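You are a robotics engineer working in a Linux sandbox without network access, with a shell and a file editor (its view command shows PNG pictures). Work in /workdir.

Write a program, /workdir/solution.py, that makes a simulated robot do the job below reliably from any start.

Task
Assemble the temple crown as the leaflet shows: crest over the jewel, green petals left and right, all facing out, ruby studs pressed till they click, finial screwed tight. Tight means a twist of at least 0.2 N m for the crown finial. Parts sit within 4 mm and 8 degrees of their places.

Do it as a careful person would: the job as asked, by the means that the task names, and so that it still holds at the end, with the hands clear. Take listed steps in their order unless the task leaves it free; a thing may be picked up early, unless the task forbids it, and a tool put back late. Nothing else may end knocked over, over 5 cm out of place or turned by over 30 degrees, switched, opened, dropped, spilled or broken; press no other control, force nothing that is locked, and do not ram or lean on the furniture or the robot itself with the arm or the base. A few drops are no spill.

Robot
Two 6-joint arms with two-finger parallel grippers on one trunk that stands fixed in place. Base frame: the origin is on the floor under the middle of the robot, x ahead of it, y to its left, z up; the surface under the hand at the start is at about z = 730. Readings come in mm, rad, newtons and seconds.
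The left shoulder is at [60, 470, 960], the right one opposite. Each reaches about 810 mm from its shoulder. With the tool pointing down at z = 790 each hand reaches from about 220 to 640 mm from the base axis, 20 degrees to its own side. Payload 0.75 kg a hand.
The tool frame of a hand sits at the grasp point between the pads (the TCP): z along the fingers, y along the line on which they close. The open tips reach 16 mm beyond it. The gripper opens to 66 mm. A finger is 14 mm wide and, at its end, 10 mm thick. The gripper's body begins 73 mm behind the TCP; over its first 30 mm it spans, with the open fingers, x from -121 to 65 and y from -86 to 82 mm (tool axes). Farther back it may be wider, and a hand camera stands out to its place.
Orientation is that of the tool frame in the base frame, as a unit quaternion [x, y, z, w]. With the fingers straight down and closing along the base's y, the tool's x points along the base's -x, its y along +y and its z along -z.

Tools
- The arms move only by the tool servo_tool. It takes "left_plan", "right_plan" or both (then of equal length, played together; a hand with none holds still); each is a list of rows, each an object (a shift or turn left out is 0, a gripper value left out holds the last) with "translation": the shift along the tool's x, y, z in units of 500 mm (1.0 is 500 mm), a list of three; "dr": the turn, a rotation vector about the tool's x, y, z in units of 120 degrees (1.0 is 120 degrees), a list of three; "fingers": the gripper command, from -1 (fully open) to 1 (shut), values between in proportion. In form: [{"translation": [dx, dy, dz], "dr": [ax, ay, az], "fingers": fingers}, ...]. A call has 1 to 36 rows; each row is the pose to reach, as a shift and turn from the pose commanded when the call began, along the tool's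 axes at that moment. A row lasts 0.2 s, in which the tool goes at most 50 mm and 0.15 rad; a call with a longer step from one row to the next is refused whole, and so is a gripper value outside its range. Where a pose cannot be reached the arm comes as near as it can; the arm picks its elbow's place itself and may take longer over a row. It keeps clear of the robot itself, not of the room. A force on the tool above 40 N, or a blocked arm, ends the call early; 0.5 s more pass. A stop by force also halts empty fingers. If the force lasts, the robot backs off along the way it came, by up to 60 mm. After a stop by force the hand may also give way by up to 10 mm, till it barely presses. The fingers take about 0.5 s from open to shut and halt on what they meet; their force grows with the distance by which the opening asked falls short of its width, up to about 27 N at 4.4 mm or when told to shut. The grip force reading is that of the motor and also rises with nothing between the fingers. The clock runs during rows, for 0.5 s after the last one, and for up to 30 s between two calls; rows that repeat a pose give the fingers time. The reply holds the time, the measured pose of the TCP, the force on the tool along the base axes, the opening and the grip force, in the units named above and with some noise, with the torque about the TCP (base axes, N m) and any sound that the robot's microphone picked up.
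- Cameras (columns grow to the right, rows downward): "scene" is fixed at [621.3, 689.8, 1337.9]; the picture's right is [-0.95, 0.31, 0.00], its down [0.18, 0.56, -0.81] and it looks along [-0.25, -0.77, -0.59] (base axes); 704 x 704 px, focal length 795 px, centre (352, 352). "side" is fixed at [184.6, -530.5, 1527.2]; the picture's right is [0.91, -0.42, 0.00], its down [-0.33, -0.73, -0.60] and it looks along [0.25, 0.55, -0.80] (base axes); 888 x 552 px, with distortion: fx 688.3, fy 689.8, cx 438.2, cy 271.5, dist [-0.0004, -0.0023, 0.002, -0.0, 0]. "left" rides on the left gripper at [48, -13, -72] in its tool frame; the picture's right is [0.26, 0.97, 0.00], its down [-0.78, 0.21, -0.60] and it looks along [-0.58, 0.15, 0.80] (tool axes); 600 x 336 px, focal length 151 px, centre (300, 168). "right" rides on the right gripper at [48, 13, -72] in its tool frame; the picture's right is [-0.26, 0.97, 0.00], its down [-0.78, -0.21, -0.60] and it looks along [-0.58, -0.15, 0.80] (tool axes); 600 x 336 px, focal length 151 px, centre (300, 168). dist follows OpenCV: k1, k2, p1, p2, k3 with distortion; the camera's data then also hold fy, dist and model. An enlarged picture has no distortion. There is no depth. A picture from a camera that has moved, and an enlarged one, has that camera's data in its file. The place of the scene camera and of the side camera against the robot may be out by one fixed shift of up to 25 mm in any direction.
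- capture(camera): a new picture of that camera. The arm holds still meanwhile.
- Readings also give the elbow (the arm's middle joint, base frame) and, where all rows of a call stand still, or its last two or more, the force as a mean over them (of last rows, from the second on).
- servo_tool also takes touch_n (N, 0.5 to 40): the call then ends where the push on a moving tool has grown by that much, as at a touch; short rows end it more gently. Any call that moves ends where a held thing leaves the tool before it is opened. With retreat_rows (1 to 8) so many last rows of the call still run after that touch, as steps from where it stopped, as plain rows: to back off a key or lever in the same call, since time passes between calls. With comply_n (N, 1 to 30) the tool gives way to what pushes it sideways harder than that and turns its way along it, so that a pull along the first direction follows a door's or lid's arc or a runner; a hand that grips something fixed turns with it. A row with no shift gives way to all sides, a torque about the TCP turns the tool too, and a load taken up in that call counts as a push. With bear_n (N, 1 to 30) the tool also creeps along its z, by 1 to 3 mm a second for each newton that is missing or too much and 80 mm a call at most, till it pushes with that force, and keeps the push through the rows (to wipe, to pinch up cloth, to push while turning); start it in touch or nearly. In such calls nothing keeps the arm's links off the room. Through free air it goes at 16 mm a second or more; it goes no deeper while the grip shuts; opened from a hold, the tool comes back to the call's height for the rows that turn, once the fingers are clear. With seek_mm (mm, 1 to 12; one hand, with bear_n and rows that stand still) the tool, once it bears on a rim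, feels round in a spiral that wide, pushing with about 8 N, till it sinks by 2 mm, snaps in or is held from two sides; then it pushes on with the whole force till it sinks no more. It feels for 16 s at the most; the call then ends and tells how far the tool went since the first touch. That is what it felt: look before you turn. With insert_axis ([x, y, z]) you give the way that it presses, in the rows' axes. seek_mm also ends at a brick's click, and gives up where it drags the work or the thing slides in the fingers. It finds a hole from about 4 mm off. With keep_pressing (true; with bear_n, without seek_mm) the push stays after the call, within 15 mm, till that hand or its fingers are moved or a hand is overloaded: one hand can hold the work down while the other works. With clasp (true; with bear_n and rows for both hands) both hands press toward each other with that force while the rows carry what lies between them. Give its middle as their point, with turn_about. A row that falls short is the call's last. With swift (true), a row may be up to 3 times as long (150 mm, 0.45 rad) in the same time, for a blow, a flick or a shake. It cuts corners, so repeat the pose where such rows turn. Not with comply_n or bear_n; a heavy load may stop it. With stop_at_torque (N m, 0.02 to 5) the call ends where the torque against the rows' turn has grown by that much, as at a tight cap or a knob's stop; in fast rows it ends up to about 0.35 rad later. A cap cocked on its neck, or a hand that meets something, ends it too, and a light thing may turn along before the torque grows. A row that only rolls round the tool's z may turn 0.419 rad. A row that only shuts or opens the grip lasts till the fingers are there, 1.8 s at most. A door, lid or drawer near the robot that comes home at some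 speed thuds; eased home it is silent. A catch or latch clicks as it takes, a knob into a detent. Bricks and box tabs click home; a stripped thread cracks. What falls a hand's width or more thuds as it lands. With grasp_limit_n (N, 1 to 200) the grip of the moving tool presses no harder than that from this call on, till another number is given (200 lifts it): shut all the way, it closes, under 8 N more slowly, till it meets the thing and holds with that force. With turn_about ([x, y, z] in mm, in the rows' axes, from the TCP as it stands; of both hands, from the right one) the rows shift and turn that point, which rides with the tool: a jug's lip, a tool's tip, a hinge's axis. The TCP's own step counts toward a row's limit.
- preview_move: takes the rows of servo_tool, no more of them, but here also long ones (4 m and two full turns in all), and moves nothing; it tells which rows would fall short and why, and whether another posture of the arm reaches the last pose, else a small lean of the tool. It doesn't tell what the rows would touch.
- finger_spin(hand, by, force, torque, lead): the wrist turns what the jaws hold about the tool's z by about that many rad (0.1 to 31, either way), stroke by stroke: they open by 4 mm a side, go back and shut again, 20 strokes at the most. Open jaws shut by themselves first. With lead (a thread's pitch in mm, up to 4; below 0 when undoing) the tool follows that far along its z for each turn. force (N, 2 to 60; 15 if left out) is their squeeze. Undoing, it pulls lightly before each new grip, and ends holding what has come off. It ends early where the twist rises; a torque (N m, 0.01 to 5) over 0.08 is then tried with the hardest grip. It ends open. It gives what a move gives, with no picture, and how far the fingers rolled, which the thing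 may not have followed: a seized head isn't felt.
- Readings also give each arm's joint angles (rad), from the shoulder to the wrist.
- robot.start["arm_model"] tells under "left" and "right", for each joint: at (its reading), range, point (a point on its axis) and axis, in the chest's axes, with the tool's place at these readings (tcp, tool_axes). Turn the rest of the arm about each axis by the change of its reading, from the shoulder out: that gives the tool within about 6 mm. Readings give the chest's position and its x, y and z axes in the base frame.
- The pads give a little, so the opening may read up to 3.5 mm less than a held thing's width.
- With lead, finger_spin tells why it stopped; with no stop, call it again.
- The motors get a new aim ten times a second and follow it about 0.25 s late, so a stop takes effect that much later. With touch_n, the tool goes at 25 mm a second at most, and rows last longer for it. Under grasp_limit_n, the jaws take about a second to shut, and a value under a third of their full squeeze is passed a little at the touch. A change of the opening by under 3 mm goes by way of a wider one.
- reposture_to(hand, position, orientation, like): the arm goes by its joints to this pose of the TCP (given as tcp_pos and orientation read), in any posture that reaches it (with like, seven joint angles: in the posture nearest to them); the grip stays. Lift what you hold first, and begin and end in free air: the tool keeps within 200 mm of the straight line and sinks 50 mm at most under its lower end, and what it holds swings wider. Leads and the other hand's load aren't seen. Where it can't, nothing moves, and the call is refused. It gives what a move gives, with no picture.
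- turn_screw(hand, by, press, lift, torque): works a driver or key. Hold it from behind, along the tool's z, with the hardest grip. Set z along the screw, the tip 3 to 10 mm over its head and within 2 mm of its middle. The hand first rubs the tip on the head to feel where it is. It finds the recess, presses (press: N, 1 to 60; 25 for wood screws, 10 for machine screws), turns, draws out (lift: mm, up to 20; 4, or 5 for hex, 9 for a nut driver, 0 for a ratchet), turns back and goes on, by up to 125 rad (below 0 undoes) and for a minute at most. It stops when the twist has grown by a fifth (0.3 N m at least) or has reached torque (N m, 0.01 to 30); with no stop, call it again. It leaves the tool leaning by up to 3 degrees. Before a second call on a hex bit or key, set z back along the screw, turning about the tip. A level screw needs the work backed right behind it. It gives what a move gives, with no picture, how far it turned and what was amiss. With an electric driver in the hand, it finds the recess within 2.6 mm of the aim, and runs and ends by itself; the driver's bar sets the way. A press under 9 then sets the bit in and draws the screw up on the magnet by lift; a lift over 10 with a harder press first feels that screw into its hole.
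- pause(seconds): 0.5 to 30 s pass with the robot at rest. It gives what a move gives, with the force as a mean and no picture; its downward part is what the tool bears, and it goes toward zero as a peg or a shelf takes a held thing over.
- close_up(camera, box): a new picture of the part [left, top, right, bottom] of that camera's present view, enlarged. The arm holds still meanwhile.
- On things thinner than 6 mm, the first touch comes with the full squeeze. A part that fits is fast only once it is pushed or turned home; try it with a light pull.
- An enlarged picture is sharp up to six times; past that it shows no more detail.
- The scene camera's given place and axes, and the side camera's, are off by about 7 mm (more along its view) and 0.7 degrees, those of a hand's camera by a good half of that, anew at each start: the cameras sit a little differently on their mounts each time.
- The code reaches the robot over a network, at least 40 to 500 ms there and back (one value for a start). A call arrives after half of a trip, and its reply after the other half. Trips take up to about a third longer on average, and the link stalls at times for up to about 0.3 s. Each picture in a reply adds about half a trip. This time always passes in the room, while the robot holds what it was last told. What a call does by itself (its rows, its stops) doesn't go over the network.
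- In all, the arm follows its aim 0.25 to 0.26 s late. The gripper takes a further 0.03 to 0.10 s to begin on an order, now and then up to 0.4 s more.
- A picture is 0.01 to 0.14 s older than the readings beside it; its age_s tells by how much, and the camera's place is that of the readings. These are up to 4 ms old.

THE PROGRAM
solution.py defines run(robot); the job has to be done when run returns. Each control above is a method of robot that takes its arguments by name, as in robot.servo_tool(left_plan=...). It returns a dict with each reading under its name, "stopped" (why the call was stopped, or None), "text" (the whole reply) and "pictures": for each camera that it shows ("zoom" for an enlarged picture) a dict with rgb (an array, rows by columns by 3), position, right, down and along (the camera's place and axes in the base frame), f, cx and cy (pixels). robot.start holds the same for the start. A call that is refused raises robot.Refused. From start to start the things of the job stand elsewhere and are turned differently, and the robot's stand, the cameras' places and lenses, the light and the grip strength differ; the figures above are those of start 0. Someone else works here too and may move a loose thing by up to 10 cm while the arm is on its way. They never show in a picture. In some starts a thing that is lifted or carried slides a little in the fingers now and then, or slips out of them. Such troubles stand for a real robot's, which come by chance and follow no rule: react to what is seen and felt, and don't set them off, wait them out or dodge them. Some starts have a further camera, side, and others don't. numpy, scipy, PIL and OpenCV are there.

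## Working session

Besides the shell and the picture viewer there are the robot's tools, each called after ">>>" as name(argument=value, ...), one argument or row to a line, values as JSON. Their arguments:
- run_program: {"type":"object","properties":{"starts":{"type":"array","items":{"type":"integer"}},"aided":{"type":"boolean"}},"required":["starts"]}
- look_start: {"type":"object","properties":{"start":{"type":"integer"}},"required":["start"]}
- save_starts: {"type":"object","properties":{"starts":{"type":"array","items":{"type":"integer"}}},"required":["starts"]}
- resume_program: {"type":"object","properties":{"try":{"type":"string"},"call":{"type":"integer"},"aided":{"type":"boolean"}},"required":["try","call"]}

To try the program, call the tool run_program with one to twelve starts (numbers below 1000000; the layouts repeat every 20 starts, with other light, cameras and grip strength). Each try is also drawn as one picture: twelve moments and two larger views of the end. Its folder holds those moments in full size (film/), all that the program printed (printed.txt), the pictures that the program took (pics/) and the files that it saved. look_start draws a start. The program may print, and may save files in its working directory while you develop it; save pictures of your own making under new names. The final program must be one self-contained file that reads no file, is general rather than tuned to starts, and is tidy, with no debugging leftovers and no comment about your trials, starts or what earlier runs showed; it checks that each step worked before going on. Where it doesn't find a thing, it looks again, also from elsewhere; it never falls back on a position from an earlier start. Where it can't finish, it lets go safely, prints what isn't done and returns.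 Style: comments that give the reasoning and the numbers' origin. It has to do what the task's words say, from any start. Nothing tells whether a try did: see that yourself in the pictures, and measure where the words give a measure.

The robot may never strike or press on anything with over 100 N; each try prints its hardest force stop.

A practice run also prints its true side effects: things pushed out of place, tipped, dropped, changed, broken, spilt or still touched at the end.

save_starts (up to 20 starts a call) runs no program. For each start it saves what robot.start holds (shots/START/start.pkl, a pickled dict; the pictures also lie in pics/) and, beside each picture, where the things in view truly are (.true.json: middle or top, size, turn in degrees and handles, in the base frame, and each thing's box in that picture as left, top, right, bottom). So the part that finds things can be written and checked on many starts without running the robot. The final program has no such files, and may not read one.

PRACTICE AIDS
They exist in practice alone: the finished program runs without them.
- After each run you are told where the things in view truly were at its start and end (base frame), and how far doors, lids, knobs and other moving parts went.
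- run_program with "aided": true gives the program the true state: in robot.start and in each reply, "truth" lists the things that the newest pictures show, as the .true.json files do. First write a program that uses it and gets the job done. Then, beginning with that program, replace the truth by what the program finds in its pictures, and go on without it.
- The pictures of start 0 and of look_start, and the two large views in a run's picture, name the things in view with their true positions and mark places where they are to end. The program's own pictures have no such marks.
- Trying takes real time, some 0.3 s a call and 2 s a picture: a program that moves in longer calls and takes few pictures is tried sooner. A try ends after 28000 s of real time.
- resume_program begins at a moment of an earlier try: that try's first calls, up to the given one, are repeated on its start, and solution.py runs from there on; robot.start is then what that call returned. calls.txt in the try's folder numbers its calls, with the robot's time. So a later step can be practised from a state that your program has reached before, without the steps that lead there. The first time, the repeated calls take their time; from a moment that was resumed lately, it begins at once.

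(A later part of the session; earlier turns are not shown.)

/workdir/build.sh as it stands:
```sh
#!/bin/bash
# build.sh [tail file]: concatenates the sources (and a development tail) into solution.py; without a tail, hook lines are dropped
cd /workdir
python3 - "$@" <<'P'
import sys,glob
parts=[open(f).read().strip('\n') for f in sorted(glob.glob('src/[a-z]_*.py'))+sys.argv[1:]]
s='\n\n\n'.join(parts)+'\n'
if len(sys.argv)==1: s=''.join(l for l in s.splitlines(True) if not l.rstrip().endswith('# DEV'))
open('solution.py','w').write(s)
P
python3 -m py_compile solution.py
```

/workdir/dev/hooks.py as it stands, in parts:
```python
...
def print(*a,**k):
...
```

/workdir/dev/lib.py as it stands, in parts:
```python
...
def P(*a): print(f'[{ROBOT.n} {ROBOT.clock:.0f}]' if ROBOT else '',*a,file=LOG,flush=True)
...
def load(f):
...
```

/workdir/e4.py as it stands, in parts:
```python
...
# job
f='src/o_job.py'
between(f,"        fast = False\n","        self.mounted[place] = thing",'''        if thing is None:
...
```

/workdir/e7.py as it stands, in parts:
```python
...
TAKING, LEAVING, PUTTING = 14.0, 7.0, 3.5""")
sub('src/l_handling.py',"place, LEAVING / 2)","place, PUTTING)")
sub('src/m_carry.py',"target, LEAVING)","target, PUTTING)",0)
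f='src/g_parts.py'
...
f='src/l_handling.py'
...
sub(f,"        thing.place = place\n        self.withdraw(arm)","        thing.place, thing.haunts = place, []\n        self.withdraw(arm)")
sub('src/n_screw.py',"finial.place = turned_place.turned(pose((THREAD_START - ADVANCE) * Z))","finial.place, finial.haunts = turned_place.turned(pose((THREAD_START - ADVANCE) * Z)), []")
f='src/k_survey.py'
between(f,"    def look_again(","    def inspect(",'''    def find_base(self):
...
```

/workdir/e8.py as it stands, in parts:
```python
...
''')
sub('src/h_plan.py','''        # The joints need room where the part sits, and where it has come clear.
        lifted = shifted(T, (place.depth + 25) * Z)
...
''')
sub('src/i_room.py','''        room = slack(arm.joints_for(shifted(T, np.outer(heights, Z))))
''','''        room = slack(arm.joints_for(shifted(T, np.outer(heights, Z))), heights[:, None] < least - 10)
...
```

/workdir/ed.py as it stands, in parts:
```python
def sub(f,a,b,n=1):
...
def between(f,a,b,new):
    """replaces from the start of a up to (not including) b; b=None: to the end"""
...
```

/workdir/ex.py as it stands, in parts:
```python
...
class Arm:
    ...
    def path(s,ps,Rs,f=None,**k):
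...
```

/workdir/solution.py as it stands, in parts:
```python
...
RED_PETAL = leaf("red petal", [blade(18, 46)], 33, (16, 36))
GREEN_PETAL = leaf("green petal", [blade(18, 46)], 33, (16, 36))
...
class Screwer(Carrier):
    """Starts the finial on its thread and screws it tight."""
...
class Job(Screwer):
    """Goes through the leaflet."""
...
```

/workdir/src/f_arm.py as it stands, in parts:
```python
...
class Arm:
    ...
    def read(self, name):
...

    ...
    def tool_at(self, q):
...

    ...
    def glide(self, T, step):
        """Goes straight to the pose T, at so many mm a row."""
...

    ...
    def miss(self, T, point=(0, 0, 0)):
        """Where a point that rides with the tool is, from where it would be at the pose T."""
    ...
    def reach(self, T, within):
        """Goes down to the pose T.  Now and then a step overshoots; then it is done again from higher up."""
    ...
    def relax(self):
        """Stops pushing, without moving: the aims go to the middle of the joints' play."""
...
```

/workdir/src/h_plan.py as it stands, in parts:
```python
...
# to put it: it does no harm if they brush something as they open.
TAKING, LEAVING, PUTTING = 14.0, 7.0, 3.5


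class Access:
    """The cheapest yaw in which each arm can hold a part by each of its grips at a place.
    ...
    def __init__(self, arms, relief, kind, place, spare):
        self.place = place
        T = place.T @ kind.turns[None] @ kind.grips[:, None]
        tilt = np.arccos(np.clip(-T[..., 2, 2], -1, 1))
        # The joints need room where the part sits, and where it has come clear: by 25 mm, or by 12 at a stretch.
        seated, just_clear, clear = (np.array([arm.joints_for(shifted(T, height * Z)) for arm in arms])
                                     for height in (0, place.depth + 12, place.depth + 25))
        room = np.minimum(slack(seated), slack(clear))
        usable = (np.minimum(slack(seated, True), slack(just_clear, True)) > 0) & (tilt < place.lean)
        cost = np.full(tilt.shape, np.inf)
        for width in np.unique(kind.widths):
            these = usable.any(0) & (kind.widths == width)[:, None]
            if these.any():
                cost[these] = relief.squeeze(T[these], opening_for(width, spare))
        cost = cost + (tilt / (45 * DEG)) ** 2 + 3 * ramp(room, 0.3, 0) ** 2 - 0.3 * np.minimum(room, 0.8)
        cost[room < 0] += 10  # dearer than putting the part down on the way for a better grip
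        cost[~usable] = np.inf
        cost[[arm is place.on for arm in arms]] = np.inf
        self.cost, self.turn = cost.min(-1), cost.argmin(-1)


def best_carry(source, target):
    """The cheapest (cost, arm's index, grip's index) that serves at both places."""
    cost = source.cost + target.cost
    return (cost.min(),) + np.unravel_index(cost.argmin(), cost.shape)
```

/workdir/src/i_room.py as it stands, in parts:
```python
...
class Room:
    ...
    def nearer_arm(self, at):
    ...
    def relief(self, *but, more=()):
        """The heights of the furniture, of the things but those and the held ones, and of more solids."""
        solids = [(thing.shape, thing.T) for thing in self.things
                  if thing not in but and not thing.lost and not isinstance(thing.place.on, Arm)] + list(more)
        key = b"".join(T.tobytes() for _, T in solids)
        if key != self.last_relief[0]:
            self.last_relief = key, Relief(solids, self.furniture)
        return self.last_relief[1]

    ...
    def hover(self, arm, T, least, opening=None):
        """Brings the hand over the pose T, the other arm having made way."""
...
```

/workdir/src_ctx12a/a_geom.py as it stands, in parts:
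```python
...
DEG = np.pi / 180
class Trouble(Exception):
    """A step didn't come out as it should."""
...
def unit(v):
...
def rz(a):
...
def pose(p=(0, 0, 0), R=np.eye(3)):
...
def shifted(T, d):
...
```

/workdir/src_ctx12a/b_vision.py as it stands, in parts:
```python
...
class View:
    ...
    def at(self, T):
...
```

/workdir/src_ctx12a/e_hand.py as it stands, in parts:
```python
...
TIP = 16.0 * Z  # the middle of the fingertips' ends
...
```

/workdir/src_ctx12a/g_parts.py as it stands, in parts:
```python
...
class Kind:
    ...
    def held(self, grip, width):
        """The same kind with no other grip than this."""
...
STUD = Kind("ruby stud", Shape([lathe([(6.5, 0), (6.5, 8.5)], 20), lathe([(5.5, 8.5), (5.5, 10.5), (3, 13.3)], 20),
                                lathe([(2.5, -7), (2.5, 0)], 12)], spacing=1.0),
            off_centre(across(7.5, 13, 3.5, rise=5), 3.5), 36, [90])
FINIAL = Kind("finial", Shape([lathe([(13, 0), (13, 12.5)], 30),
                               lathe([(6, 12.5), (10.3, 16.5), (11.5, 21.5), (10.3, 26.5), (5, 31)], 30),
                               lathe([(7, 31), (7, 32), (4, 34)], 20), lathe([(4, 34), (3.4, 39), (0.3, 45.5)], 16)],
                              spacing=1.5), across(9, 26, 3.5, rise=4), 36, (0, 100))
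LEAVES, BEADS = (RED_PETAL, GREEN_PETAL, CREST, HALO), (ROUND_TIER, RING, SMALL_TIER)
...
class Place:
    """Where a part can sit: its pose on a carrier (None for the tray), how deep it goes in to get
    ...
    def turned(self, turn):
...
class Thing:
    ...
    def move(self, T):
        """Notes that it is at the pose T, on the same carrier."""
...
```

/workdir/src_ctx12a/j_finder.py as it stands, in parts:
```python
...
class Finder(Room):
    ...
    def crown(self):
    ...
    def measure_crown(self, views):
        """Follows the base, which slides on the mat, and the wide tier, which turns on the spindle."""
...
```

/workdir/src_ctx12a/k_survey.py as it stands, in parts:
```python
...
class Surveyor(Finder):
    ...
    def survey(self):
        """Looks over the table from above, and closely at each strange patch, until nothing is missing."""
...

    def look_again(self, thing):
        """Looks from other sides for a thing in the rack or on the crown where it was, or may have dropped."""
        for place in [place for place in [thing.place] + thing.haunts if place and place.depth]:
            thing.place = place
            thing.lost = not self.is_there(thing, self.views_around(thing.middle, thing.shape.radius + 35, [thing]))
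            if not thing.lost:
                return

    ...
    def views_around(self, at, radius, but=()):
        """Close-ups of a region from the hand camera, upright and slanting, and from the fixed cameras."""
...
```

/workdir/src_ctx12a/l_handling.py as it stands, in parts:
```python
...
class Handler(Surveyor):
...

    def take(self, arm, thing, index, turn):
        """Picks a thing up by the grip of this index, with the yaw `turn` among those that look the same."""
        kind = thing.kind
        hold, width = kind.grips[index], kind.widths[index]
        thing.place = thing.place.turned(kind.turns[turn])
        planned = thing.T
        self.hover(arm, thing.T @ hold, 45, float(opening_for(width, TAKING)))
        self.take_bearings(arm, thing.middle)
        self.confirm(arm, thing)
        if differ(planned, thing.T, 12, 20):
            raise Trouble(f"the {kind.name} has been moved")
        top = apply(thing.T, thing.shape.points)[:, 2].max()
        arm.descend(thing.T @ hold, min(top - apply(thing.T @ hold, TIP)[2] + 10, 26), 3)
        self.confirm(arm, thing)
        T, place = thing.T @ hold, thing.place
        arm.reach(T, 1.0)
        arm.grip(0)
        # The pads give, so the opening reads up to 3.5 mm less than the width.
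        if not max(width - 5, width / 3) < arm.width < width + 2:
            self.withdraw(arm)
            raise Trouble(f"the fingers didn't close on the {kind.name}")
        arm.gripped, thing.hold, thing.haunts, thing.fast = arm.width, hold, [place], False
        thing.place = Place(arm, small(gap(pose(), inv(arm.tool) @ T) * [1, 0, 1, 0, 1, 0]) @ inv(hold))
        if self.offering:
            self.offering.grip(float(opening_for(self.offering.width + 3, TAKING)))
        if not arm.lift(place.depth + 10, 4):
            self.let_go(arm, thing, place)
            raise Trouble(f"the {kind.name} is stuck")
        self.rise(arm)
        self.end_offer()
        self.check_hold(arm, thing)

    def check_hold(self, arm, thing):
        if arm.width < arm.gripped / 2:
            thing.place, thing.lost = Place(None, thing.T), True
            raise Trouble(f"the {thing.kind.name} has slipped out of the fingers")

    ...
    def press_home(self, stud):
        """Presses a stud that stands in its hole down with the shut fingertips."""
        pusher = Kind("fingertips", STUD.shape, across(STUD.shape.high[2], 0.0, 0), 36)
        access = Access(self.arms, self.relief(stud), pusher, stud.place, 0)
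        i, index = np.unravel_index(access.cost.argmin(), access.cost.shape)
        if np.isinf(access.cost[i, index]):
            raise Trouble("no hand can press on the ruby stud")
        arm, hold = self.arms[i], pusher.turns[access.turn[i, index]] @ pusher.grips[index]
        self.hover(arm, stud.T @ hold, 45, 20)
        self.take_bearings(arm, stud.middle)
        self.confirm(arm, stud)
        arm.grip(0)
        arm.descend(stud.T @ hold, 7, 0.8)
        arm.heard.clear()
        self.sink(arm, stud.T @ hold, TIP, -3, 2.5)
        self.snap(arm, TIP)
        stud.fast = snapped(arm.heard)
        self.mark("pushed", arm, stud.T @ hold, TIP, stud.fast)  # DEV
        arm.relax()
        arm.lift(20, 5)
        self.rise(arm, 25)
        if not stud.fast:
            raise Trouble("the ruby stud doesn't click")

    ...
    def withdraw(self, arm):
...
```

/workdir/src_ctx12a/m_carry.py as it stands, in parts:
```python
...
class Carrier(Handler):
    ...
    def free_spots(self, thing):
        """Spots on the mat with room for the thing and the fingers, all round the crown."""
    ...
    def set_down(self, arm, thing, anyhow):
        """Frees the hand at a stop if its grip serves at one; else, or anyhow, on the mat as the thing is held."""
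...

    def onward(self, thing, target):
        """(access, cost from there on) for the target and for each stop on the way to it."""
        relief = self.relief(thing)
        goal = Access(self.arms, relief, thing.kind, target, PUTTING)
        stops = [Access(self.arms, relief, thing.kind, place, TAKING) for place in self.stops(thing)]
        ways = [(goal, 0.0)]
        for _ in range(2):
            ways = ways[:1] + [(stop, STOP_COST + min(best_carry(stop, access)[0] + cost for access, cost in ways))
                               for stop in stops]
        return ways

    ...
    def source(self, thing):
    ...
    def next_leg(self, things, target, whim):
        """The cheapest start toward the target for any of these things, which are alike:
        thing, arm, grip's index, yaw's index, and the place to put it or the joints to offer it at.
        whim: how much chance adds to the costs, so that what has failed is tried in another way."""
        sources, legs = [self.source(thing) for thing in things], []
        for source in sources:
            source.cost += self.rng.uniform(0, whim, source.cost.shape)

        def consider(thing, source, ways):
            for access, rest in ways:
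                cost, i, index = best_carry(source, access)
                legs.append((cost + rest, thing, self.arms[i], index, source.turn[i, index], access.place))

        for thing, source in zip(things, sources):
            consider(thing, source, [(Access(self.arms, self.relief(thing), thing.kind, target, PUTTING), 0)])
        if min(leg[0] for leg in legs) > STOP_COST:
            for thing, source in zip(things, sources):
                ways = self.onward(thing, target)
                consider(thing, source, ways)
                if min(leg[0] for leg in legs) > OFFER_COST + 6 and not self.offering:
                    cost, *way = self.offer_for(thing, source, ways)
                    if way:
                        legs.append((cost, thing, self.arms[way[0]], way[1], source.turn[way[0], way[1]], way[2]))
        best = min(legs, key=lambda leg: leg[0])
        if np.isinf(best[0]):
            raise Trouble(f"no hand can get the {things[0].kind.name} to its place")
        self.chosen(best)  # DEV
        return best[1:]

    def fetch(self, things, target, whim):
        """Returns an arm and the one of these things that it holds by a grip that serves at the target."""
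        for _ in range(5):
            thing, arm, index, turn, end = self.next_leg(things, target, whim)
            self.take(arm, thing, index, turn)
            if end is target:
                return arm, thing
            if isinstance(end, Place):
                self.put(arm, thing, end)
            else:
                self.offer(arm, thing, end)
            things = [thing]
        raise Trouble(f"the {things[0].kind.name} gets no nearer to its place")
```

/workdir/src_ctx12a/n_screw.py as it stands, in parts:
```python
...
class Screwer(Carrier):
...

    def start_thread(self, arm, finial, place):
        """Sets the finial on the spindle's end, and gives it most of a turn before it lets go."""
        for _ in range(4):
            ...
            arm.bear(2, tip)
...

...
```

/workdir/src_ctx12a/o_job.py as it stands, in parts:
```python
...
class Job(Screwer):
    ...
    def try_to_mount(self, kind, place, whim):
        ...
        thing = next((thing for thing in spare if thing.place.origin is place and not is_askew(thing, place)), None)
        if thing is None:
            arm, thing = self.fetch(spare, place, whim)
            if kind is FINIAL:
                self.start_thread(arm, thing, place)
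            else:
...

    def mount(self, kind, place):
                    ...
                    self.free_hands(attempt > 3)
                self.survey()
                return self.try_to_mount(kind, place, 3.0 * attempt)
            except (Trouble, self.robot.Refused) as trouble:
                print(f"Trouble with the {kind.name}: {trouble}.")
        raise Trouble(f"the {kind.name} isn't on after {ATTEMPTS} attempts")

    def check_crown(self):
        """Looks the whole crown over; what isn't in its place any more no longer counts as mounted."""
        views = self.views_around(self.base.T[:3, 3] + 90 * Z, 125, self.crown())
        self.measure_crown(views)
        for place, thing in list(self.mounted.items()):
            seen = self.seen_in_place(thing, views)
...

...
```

```bash
cd /workdir; for s in 94 114 106 100 102 119 111; do echo "--- $s"; grep -E "==|DONE|Trouble|FORCED|identify|thread|tightened" runs/028_start$s/log.txt | awk '/DONE beaded ring/{f=1} f' | cut -c1-175 | grep -v tightened | head -16; done
```

```text
--- 94
[826 1288] DONE beaded ring truth [([392.0, 22.0, 875.0], 88.0, 0)] model [392.   22.2 875.1] base [ 0.2 -1.9] -0.8 cpu 395
[826 1288] == small tier [-93.5 356.3   1.1] -> [ -0.   -1.8 136.6] L 0.1 lean -15
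[866 1356] DONE small tier truth [([393.0, 22.0, 895.0], 13.0, 0)] model [392.4  22.1 895.2] base [ 0.6 -2. ] -1.1 cpu 423
[866 1356] == finial [141.5  88.2  -0.3] -> [-14. 140.   0.] L 8.9 lean 23
[897 1408] == finial [-14. 140.   0.] -> [  0.4  -1.9 163.7] L 2.5 lean 0
[952 1495]    thread 0 [0.  0.5 6.3] F [-1.9, 2.2, 4.2] w 24.3
[1202 1937] DONE finial truth [] model [391.5  23.7 931.3] base [-0.7  0.1] -2.8 cpu 588
[1202 1937] == halo [ 175. -275.   20.] -> [  20. -290.   20.] R 6.2 lean -7
[1241 1988] == halo [  20. -290.   20.] -> [51.3 -2.6 35.1] R 0.5 lean -23
[1297 2082] DONE halo truth [([443.0, 22.0, 844.0], 87.0, 0)] model [443.5  21.8 843.6] base [-0.4  0.1] -2.6 cpu 643
--- 114
[832 1277] DONE beaded ring truth [([388.0, 27.0, 875.0], 89.0, 0)] model [387.9  27.1 875.1] base [-4.1  3.3] 1.1 cpu 387
[832 1277] == small tier [-93.2 355.8   0.5] -> [ -4.1   3.1 136.6] L 0.1 lean -15
[873 1338] DONE small tier truth [([388.0, 27.0, 895.0], 94.0, 0)] model [387.8  27.  895.1] base [-4.3  3.4] 1.1 cpu 407
[873 1338] == finial [141.2  88.7   0.3] -> [-34. 120.   0.] L 7.5 lean -23
[889 1372] FORCED DROP finial [93.8 95.2 93.8]
[891 1375] PRINT Trouble with the finial: stopped on its way (forced).
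[891 1375] PRINT Trouble with the finial: the finial has slipped out of the fingers.
[900 1385] identify [94.5 92.5  0. ] 4 finial^:723/0.66 finialv:171/0.21
[900 1385] == finial [93.6 95.3  0.2] -> [ -4.2   3.  163.6] L 2.3 lean 0
[945 1476]    thread 0 [-0.4  1.4  6.1] F [-0.8, 0.2, 11.0] w 24.5
[1157 1866] DONE finial truth [] model [385.5  30.7 931.9] base [-6.4  6.8] 0.2 cpu 566
[1157 1866] == halo [ 175. -275.   20.] -> [  20. -290.   20.] R 6.3 lean -7
[1193 1919] == halo [  20. -290.   20.] -> [45.6  6.9 35.1] R 0.6 lean 30
[1231 1965] DONE halo truth [([437.0, 31.0, 844.0], 90.0, 0)] model [437.6  30.6 843.2] base [-6.5  6.3] 0.3 cpu 593
--- 106
[768 1137] DONE beaded ring truth [([389.0, 22.0, 875.0], -19.0, 0)] model [389.5  21.5 875.3] base [-2.1 -2.8] 0.3 cpu 340
[768 1137] == small tier [155.5 -93.4  -0.3] -> [ -2.5  -2.5 136.8] R 1.8 lean 23
[808 1194] DONE small tier truth [([389.0, 22.0, 895.0], -110.0, 0)] model [389.5  21.8 895.3] base [-2.1 -2.5] 0.3 cpu 352
[808 1194] == finial [181.  244.3   0.4] -> [ -2.5  -2.1 163.8] L 1.6 lean 0
[823 1226] FORCED DROP finial [ 78.2  64.7 196.9]
[825 1228] PRINT Trouble with the finial: stopped on its way (forced).
[825 1228] PRINT Trouble with the finial: the finial has slipped out of the fingers.
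[834 1245] identify [77. 60.  0.] 3 finial^:612/0.72 finialv:203/0.30
[834 1245] == finial [77.2 64.1  0.2] -> [ -2.5  -2.1 163.8] L 7.9 lean 0
[883 1335]    thread 0 [ 0.5 -0.   6.3] F [-1.4, 2.6, 6.1] w 24.6
[1086 1717] DONE finial truth [] model [386.9  27.1 932. ] base [-5.4  3. ] 0.1 cpu 531
[1086 1717] == halo [ 175. -275.   20.] -> [  20. -290.   20.] R 6.4 lean -7
[1122 1768] == halo [  20. -290.   20.] -> [46.6  3.1 35.4] R 0.6 lean -30
[1173 1851] DONE halo truth [([438.0, 27.0, 844.0], 90.0, 0)] model [438.5  27.  843.7] base [-5.6  3.1] 0.1 cpu 586
--- 100
[775 1346] DONE beaded ring truth [([392.0, -29.0, 875.0], 42.0, 0)] model [392.4 -29.  874.8] base [ 0.5 -3.3] -0.9 cpu 325
[775 1346] == small tier [100.8 352.7   0. ] -> [  0.4  -3.  136.3] L 0.0 lean 15
[790 1379] FORCED DROP small tier [ 63.   78.4 179.4]
[792 1382] PRINT Trouble with the small tier: stopped on its way (forced).
[792 1382] PRINT Trouble with the small tier: the small tier has slipped out of the fingers.
[801 1404] identify [57. 85.  0.] 3 small^:343/0.84 smallv:285/0.66
[801 1404] == small tier [56.1 83.7  0.3] -> [  0.4  -3.  136.3] L 0.5 lean -23
[839 1459] DONE small tier truth [([393.0, -29.0, 895.0], -94.0, 0)] model [392.2 -29.  894.8] base [ 0.5 -3.3] -1.0 cpu 352
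[839 1459] == finial [188.  175.9   0.1] -> [-94. -80.   0.] L 10.0 lean 23
[869 1516] == finial [-94. -80.   0.] -> [  0.2  -3.  163.3] R 2.2 lean 0
[873 1529] PRINT Trouble with the finial: the finial isn't where it should be.
[885 1557] identify [-95.5  10.    0. ] 4 finial^:729/0.64 finialv:200/0.21
[885 1557] == finial [-92.   13.    0.2] -> [-94. -80.   0.] R 8.6 lean 15
[924 1631] == finial [-94. -80.   0.] -> [  0.2  -3.  163.3] R 2.5 lean 0
[958 1684]    thread 0 [0.1 0.3 6.6] F [-2.2, -2.2, 7.9] w 24.1
[1186 2137] DONE finial truth [] model [392.4 -29.9 931.9] base [ 0.5 -4.1] -2.0 cpu 517
--- 102
[769 1400] DONE beaded ring truth [([393.0, -28.0, 875.0], -36.0, 0)] model [393.3 -28.2 874.6] base [ 1.4 -1.8] -0.5 cpu 339
[769 1400] == small tier [ 18.5 438.7  11.3] -> ('offer', array([-1.4,  0.7,  1.7,  2.4,  1.9,  0.7]), array([-128. ,   20.8,  317.1])) L 16.8 lean -135
[784 1442] == small tier [-114.5   20.6  311.4] -> [  1.3  -2.2 136.1] R -0.1 lean 15
[827 1519] DONE small tier truth [([393.0, -27.0, 895.0], -131.0, 0)] model [393.4 -28.4 895. ] base [ 1.4 -2.1] -0.5 cpu 370
[827 1519] == finial [116.8  84.8  -0.1] -> [-94. -70.   0.] L 8.2 lean 23
[842 1561] FORCED DROP finial [ 64.  -50.3 200.5]
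[844 1564] PRINT Trouble with the finial: stopped on its way (forced).
[844 1564] PRINT Trouble with the finial: the finial has slipped out of the fingers.
[855 1601] identify [ 67.  -92.5   0. ] 2 finialv:119/0.34 finial^:179/0.32
[859 1620] identify [  69.5 -120.     0. ] 2 finialv:358/0.71 finial^:193/0.34
[859 1620] == finial [ 63.8 -79.   14.7] -> ('offer', array([ 1.6,  0.5,  1.9, -1.9,  1.5, -0.7]), array([-132.5,   15.6,  266.2])) R 32.0 lean -98
[874 1666] == finial [-127.3   25.   258.7] -> [-94. -70.   0.] L 21.7 lean 23
[905 1732] == finial [-94. -70.   0.] -> [  1.4  -2.4 163.5] R 3.6 lean 0
[936 1794]    thread 0 [ 0.2 -0.2  6.3] F [-1.1, -2.1, 4.0] w 24.7
[1172 2279] DONE finial truth [] model [391.4 -30.7 931.7] base [-0.7 -4.9] -1.3 cpu 543
[1172 2279] == halo [ 175. -275.   20.] -> [51.3 -6.  35.1] R 0.3 lean 15
--- 119
[786 1176] DONE beaded ring truth [([392.0, -27.0, 875.0], -55.0, 0)] model [392.4 -27.9 874.7] base [ 0.4 -2.3] -0.3 cpu 281
[786 1176] == small tier [141.1 185.5   0.2] -> [  0.4  -1.9 136.2] L 0.1 lean 15
[837 1234] DONE small tier truth [([393.0, -28.0, 895.0], -41.0, 0)] model [392.9 -28.2 894.8] base [ 0.8 -2.1] -0.7 cpu 292
[837 1234] == finial [207.5 221.2  -0.7] -> [ -94. -100.    0.] L 12.0 lean 15
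[867 1277] == finial [ -94. -100.    0.] -> [  0.9  -2.2 163.3] R 0.7 lean 0
[904 1334]    thread 0 [0.1 0.6 6.9] F [-1.8, -2.8, 5.1] w 24.9
[1102 1671] DONE finial truth [] model [391.7 -30.8 931.4] base [-0.9 -4.5] -3.6 cpu 389
[1102 1671] == halo [ 175. -275.   20.] -> [51.  -7.9 35.2] R 0.4 lean -15
[1140 1730] DONE halo truth [([443.0, -34.0, 844.0], 86.0, 0)] model [442.9 -34.4 843.2] base [-0.9 -4.9] -3.7 cpu 422
--- 111
[826 1348] DONE beaded ring truth [([342.0, 22.0, 875.0], 10.0, 0)] model [342.1  22.1 875. ] base [ 0.2 -2.2] -2.0 cpu 345
[826 1348] == small tier [132.1  98.    0.3] -> [  0.1  -1.8 136.5] L -0.2 lean 7
[842 1378] FORCED DROP small tier [113.1  61.  150.6]
[844 1380] PRINT Trouble with the small tier: stopped on its way (forced).
[844 1380] PRINT Trouble with the small tier: the small tier has slipped out of the fingers.
[853 1395] identify [64.5 55.   0. ] 2 smallv:273/0.87 small^:167/0.53
[853 1395] == small tier [57.8 56.1 27. ] -> ('offer', array([-1.4,  0.9,  1.3,  2.4,  1.8,  0.9]), array([-63.6, -94.1, 317.3])) L 17.4 lean -135
[868 1427] == small tier [-51.8 -93.8 312.6] -> [  0.1  -1.8 136.5] R 0.2 lean 23
[909 1490] DONE small tier truth [([342.0, 22.0, 895.0], 177.0, 0)] model [342.2  22.1 895.3] base [ 0.3 -2. ] -2.1 cpu 379
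[909 1490] == finial [216.  160.9   0.4] -> [  0.2  -1.9 163.8] L 1.0 lean 0
[933 1533] FORCED DROP finial [191.6 125.1 126.7]
[935 1536] PRINT Trouble with the finial: stopped on its way (forced).
[935 1536] PRINT Trouble with the finial: the finial has slipped out of the fingers.
[943 1555] identify [204.5 117.5   0. ] 3 finial^:536/0.67 finialv:111/0.18
[943 1555] == finial [193.7 125.7   0.1] -> [  0.2  -1.9 163.8] L 3.4 lean 0
[986 1641]    thread 0 [-0.4  0.1  6. ] F [-0.3, 2.5, 1.9] w 24.8
```

```bash
cd /workdir; cp -r src src_ctx12b; cat > e9.py <<'EOF'
from ed import *
# the base stays in the map
sub('src/i_room.py','''        """The heights of the furniture, of the things but those and the held ones, and of more solids."""
        solids = [(thing.shape, thing.T) for thing in self.things
                  if thing not in but and not thing.lost and not isinstance(thing.place.on, Arm)] + list(more)
''','''        """The heights of the furniture, of the things but those and the held ones, and of more solids.
        A base that is lost can't be far from where it was, so it stays on the map."""
        standing = [thing for thing in self.things if thing not in but and (thing is self.base or not thing.lost)]
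        solids = [(thing.shape, thing.T) for thing in standing if not isinstance(thing.place.on, Arm)] + list(more)
''')
# a look at the crown after trouble
sub('src/k_survey.py','''    def look_again(self, thing):
''','''    def view_crown(self):
        """Measures the crown in views from all round, with empty hands; returns those views."""
        views = self.views_around(self.base.T[:3, 3] + 90 * Z, 125, self.crown())
        self.measure_crown(views)
        return views

    def look_again(self, thing):
''')
sub('src/o_job.py','''        views = self.views_around(self.base.T[:3, 3] + 90 * Z, 125, self.crown())
        self.measure_crown(views)
        for place, thing in list''','''        views = self.view_crown()
        for place, thing in list''')
sub('src/o_job.py','''                self.survey()
                return''','''                self.survey()
                if attempt:  # what went wrong may have shifted the crown
                    self.view_crown()
                return''')
# the cheapest single hold
sub('src/h_plan.py','''        self.cost, self.turn = cost.min(-1), cost.argmin(-1)
''','''        self.cost, self.turn = cost.min(-1), cost.argmin(-1)

    def best(self, what):
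        """The indices of the cheapest arm, grip and yaw."""
        i, index = np.unravel_index(self.cost.argmin(), self.cost.shape)
        if np.isinf(self.cost[i, index]):
            raise Trouble(f"no hand can get at the {what}")
        return i, index, self.turn[i, index]
''')
sub('src/l_handling.py','''        access = Access(self.arms, self.relief(stud), pusher, stud.place, 0)
        i, index = np.unravel_index(access.cost.argmin(), access.cost.shape)
        if np.isinf(access.cost[i, index]):
            raise Trouble("no hand can press on the ruby stud")
        arm, hold = self.arms[i], pusher.turns[access.turn[i, index]] @ pusher.grips[index]
''','''        i, index, turn = Access(self.arms, self.relief(stud), pusher, stud.place, 0).best(stud.kind.name)
        arm, hold = self.arms[i], pusher.turns[turn] @ pusher.grips[index]
''')
# grasp split from take
between('src/l_handling.py','    def take(self, arm, thing, index, turn):','        self.hover(arm, thing.T @ hold, 45, float','''    def grasp(self, arm, thing, index, turn):
        """Shuts the fingers on a thing by the grip of this index, with the yaw `turn` among those that look
        the same; returns the pose that the tool is meant to have."""
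        kind = thing.kind
        hold, width = kind.grips[index], kind.widths[index]
        thing.place = thing.place.turned(kind.turns[turn])
        planned = thing.T
''')
sub('src/l_handling.py','''        T, place = thing.T @ hold, thing.place
        arm.reach(T, 1.0)
''','''        arm.reach(thing.T @ hold, 1.0)
''')
sub('src/l_handling.py','''            raise Trouble(f"the fingers didn't close on the {kind.name}")
        arm.gripped,''','''            raise Trouble(f"the fingers didn't close on the {kind.name}")
        return thing.T @ hold

    def take(self, arm, thing, index, turn):
        """Grasps a thing and lifts it clear."""
        T, hold, place = self.grasp(arm, thing, index, turn), thing.kind.grips[index], thing.place
        arm.gripped,''')
sub('src/l_handling.py','''            raise Trouble(f"the {kind.name} is stuck")''','''            raise Trouble(f"the {thing.kind.name} is stuck")''')
sub('src/l_handling.py','''    def check_hold(self, arm, thing):
''','''    def slide_base(self, to):
        """Draws the crown over the mat by its topmost tier, which the spindle goes through."""
        tier = max((thing for thing in self.crown() if thing.kind in BEADS), key=lambda thing: thing.T[2, 3])
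        i, index, turn = Access(self.arms, self.relief(tier), tier.kind, tier.place, TAKING).best(tier.kind.name)
        arm = self.arms[i]
        T = self.grasp(arm, tier, index, turn)
        arm.glide(shifted(arm.tool_at(arm.goal), (to - self.base.T[:3, 3]) * [1, 1, 0]), 3)
        self.base.move(shifted(self.base.T, arm.miss(T, TIP) * [1, 1, 0]))
        arm.relax()
        self.withdraw(arm)
        self.view_crown()

    def check_hold(self, arm, thing):
''')
sub('src/n_screw.py','''    def start_thread(self, arm, finial, place):
''','''    def bring_within_reach(self, finial, place):
        """An upright hand may only just reach the spindle's end, and the base creeps by some mm as it is
        worked on.  If that has taken it too far, it is drawn to 15 mm nearer than it stood at first."""
        if Access(self.arms, self.relief(finial), FINIAL, place, PUTTING).cost.min() > STRETCH_COST:
            self.slide_base(15 * unit(self.nearer_arm(np.zeros(3)).root[:3, 3] * [1, 1, 0]))

    def start_thread(self, arm, finial, place):
''')
sub('src/h_plan.py','''        cost[room < 0] += 10  # dearer than putting the part down on the way for a better grip
''','''        cost[room < 0] += STRETCH_COST
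''')
sub('src/h_plan.py','''TAKING, LEAVING, PUTTING = 14.0, 7.0, 3.5
''','''TAKING, LEAVING, PUTTING = 14.0, 7.0, 3.5
STRETCH_COST = 10.0  # more than that of the tightest squeeze
''')
sub('src/o_job.py','''        if thing is None:
            arm, thing''','''        if thing is None:
            if kind is FINIAL:
                self.bring_within_reach(spare[0], place)
            arm, thing''')
# awkwardly lying parts
sub('src/m_carry.py','''        if np.isinf(best[0]):
            raise Trouble(f"no hand can get the {things[0].kind.name} to its place")
        self.chosen''','''        if np.isinf(best[0]):
            return None
        self.chosen''')
sub('src/m_carry.py','''        thing, arm, grip's index, yaw's index, and the place to put it or the joints to offer it at.
''','''        thing, arm, grip's index, yaw's index, and the place to put it or the joints to offer it at; or None.
''')
sub('src/m_carry.py','''            thing, arm, index, turn, end = self.next_leg(things, target, whim)
''','''            leg = self.next_leg(things, target, whim)
            if not leg:
                self.lay_elsewhere(things[0])
                break
            thing, arm, index, turn, end = leg
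''')
sub('src/m_carry.py','''        raise Trouble(f"the {things[0].kind.name} gets no nearer to its place")''','''        raise Trouble(f"no hand can get the {things[0].kind.name} to its place")''')
sub('src/m_carry.py','''    def onward(self, thing, target):
''','''    def lay_elsewhere(self, thing):
        """Moves a loose thing that offers no useful grip where it lies."""
        if not thing.place.depth and not self.offering:
            i, index, turn = self.source(thing).best(thing.kind.name)
            self.take(self.arms[i], thing, index, turn)
            self.set_down(self.arms[i], thing, True)

    def onward(self, thing, target):
''')
EOF
python3 e9.py; cat > t76.py <<'EOF'
exec(open('/workdir/dev/off.py').read())
np.set_printoptions(precision=2)
run='028_start115'
n=max(int(f.split('_')[-1][:-4]) for f in glob.glob(f'runs/{run}/ck_*.pkl'))
J=load(f'runs/{run}/ck_{n}.pkl'); J.chosen=lambda b:setattr(J,'best',b)
kind,place=[(k,p) for k,p in J.steps if p not in J.mounted][0]
st=[t for t in J.things if t.kind is kind and t not in J.mounted.values()][0]
print(st.T,place.seat[:3,3]); src=J.source(st); print('source',src.cost.min(1)); i,index,turn=src.best('x'); G=STUD.grips[index]; print('lean',np.arctan2(-G[2,0],-G[2,2])/DEG)
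ways=J.onward(st,place); print([(a.place.T[:2,3].round().tolist(),round(c,1)) for a,c in ways])
T0=st.T.copy(); hold=STUD.turns[turn]@G
R=T0[:3,:3]
for spot in J.free_spots(st)[:6]:
    out=[]
    for yaw in range(0,360,60):
        pl=Place(None,pose(spot-(STUD.shape.points@R[2]).min()*Z,rz(yaw*DEG)@R),lean=np.pi/2)
        c0=Access([J.arms[i]],J.relief(st),STUD.held(hold,13),pl,PUTTING).cost[0,0]
        st.place=Place(None,pl.T); s=J.source(st); c=min(best_carry(s,a)[0]+r for a,r in ways)
        out.append(f'{c0:.0f}>{c:.0f}')
    print(spot,out)
EOF
python3 t76.py
```

```text
[[-0.03  0.98 -0.21 83.26]
 [-0.07 -0.21 -0.98  0.14]
 [-1.   -0.02  0.07  6.4 ]
 [ 0.    0.    0.    1.  ]] [ 28.58 -16.5   38.  ]
source [inf inf]Traceback (most recent call last):
  File "/workdir/t76.py", line 8, in <module>
    print(st.T,place.seat[:3,3]); src=J.source(st); print('source',src.cost.min(1)); i,index,turn=src.best('x'); G=STUD.grips[index]; print('lean',np.arctan2(-G[2,0],-G[2,2])/DEG)
                                                                                                  ~~~~~~~~^^^^^
  File "/workdir/src/h_plan.py", line 159, in best
    raise Trouble(f"no hand can get at the {what}")
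Trouble: no hand can get at the x
```

```bash
cd /workdir; sed -i 's/^print(st.T,place.seat/st.move(shifted(st.T,[40,130,0])); print(st.T,place.seat/' t76.py; python3 t76.py; grep -c . /dev/null; for k in "wide tier" "round tier" "beaded ring" "small tier" "ruby stud" "petal" "crest" "halo"; do python3 - "$k" <<'EOF'
import sys,glob,re
k=sys.argv[1]; n=0; ex=[]
for f in glob.glob('/workdir/runs/02[48]_*/log.txt'):
    cur=None; c=0; 
    for l in open(f):
        if ' == ' in l:
            if cur and k in cur: n+=1; ex.append(c)
            cur=l.split('==')[1].split('[')[0]; c=0
        if 'nudge' in l: c+=1
import collections
print(k,n,sorted(collections.Counter(ex).items()))
EOF
done
```

```text
[[ -0.03   0.98  -0.21 123.26]
 [ -0.07  -0.21  -0.98 130.14]
 [ -1.    -0.02   0.07   6.4 ]
 [  0.     0.     0.     1.  ]] [ 28.58 -16.5   38.  ]
source [0.57  inf]
lean -90.0
[([-1.0, 31.0], 0.0), ([180.0, -50.0], np.float64(18.1)), ([180.0, 0.0], np.float64(10.8)), ([180.0, 50.0], np.float64(9.1)), ([130.0, -50.0], np.float64(18.0)), ([130.0, 0.0], np.float64(14.3)), ([130.0, 50.0], np.float64(8.0))]
[ 16. -90.   0.] ['inf>inf', 'inf>inf', 'inf>inf', 'inf>inf', 'inf>inf', 'inf>inf']
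[66. 60.  0.] ['inf>inf', 'inf>inf', '1>inf', 'inf>inf', 'inf>inf', 'inf>inf']
[-4. 90.  0.] ['inf>inf', 'inf>inf', '-0>inf', 'inf>inf', '1>inf', '1>inf']
[ 76. -50.   0.] ['inf>inf', 'inf>inf', 'inf>inf', 'inf>inf', 'inf>inf', 'inf>inf']
[-84. -40.   0.] ['2>inf', 'inf>inf', 'inf>inf', 'inf>inf', 'inf>inf', 'inf>inf']
[-84.  40.   0.] ['8>inf', 'inf>inf', 'inf>inf', '1>inf', 'inf>inf', 'inf>inf']
0
wide tier 23 [(0, 23)]
round tier 28 [(0, 25), (1, 3)]
beaded ring 22 [(0, 20), (1, 2)]
small tier 28 [(0, 24), (1, 4)]
ruby stud 133 [(0, 124), (1, 9)]
petal 161 [(0, 131), (1, 29), (2, 1)]
crest 24 [(0, 21), (1, 3)]
halo 5 [(0, 5)]
```

```bash
cd /workdir; cat > dev/shift.py <<'EOF'
_n=int(re.search(r'start(\d+)',os.getcwd()+' '+os.path.abspath(globals().get('__file__',''))).group(1))
MODE={134:('stretch',7),120:('stretch',8),122:('stretch',5),126:('draw',30),124:('draw',25),128:('draw',5),135:('drop',0),137:('drop',0)}[_n]
DROPS=[('round tier',0.85)] if _n==135 else [('small tier',0.9),('wide tier',0.05)][::-1] if _n==137 else []
_leaflet=Job.leaflet
Job.leaflet=lambda s:[(k,p) for k,p in _leaflet(s) if k not in (RED_PETAL,GREEN_PETAL,STUD)]
_bring=Screwer.bring_within_reach; _did=[]
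def bring(s,finial,place):
    if not _did and MODE[1]:
        _did.append(1); away=-unit(s.nearer_arm(np.zeros(3)).root[:3,3]*[1,1,0])
        s.slide_base(MODE[1]*(away if MODE[1]<20 else X)); P('SHIFTED',MODE,s.base.T[:3,3],away)
    P('finial access',Access(s.arms,s.relief(finial),FINIAL,place,PUTTING).cost.min())
    if MODE[0]!='stretch': _bring(s,finial,place); P('BROUGHT',s.base.T[:3,3])
Screwer.bring_within_reach=bring
CAP=2200; REAL_CAP=60*60
EOF
./build.sh dev/lib.py dev/hooks.py dev/drop.py dev/shift.py dev/full.py; mkdir -p /tmp/x_start134; cd /tmp/x_start134; python3 -c "
exec(open('/workdir/solution.py').read()); print('ok',MODE)"; cd /workdir; python3 -m pyflakes solution.py 2>/dev/null | head; sed -n '/def grasp/,/def check_hold/p' src/l_handling.py
```

```text
ok ('stretch', 7)
    def grasp(self, arm, thing, index, turn):
        """Shuts the fingers on a thing by the grip of this index, with the yaw `turn` among those that look
        the same; returns the pose that the tool is meant to have."""
        kind = thing.kind
        hold, width = kind.grips[index], kind.widths[index]
        thing.place = thing.place.turned(kind.turns[turn])
        planned = thing.T
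        self.hover(arm, thing.T @ hold, 45, float(opening_for(width, TAKING)))
        self.take_bearings(arm, thing.middle)
        self.confirm(arm, thing)
        if differ(planned, thing.T, 12, 20):
            raise Trouble(f"the {kind.name} has been moved")
        top = apply(thing.T, thing.shape.points)[:, 2].max()
        arm.descend(thing.T @ hold, min(top - apply(thing.T @ hold, TIP)[2] + 10, 26), 3)
        self.confirm(arm, thing)
        arm.reach(thing.T @ hold, 1.0)
        arm.grip(0)
        # The pads give, so the opening reads up to 3.5 mm less than the width.
        if not max(width - 5, width / 3) < arm.width < width + 2:
            self.withdraw(arm)
            raise Trouble(f"the fingers didn't close on the {kind.name}")
        return thing.T @ hold

    def take(self, arm, thing, index, turn):
        """Grasps a thing and lifts it clear."""
        T, hold, place = self.grasp(arm, thing, index, turn), thing.kind.grips[index], thing.place
        arm.gripped, thing.hold, thing.haunts, thing.fast = arm.width, hold, [place], False
        thing.place = Place(arm, small(gap(pose(), inv(arm.tool) @ T) * [1, 0, 1, 0, 1, 0]) @ inv(hold))
        if self.offering:
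            self.offering.grip(float(opening_for(self.offering.width + 3, TAKING)))
        if not arm.lift(place.depth + 10, 4):
            self.let_go(arm, thing, place)
            raise Trouble(f"the {thing.kind.name} is stuck")
        self.rise(arm)
        self.end_offer()
        self.check_hold(arm, thing)

    def slide_base(self, to):
        """Draws the crown over the mat by its topmost tier, which the spindle goes through."""
        tier = max((thing for thing in self.crown() if thing.kind in BEADS), key=lambda thing: thing.T[2, 3])
        i, index, turn = Access(self.arms, self.relief(tier), tier.kind, tier.place, TAKING).best(tier.kind.name)
        arm = self.arms[i]
        T = self.grasp(arm, tier, index, turn)
        arm.glide(shifted(arm.tool_at(arm.goal), (to - self.base.T[:3, 3]) * [1, 1, 0]), 3)
        self.base.move(shifted(self.base.T, arm.miss(T, TIP) * [1, 1, 0]))
        arm.relax()
        self.withdraw(arm)
        self.view_crown()

    def check_hold(self, arm, thing):
```

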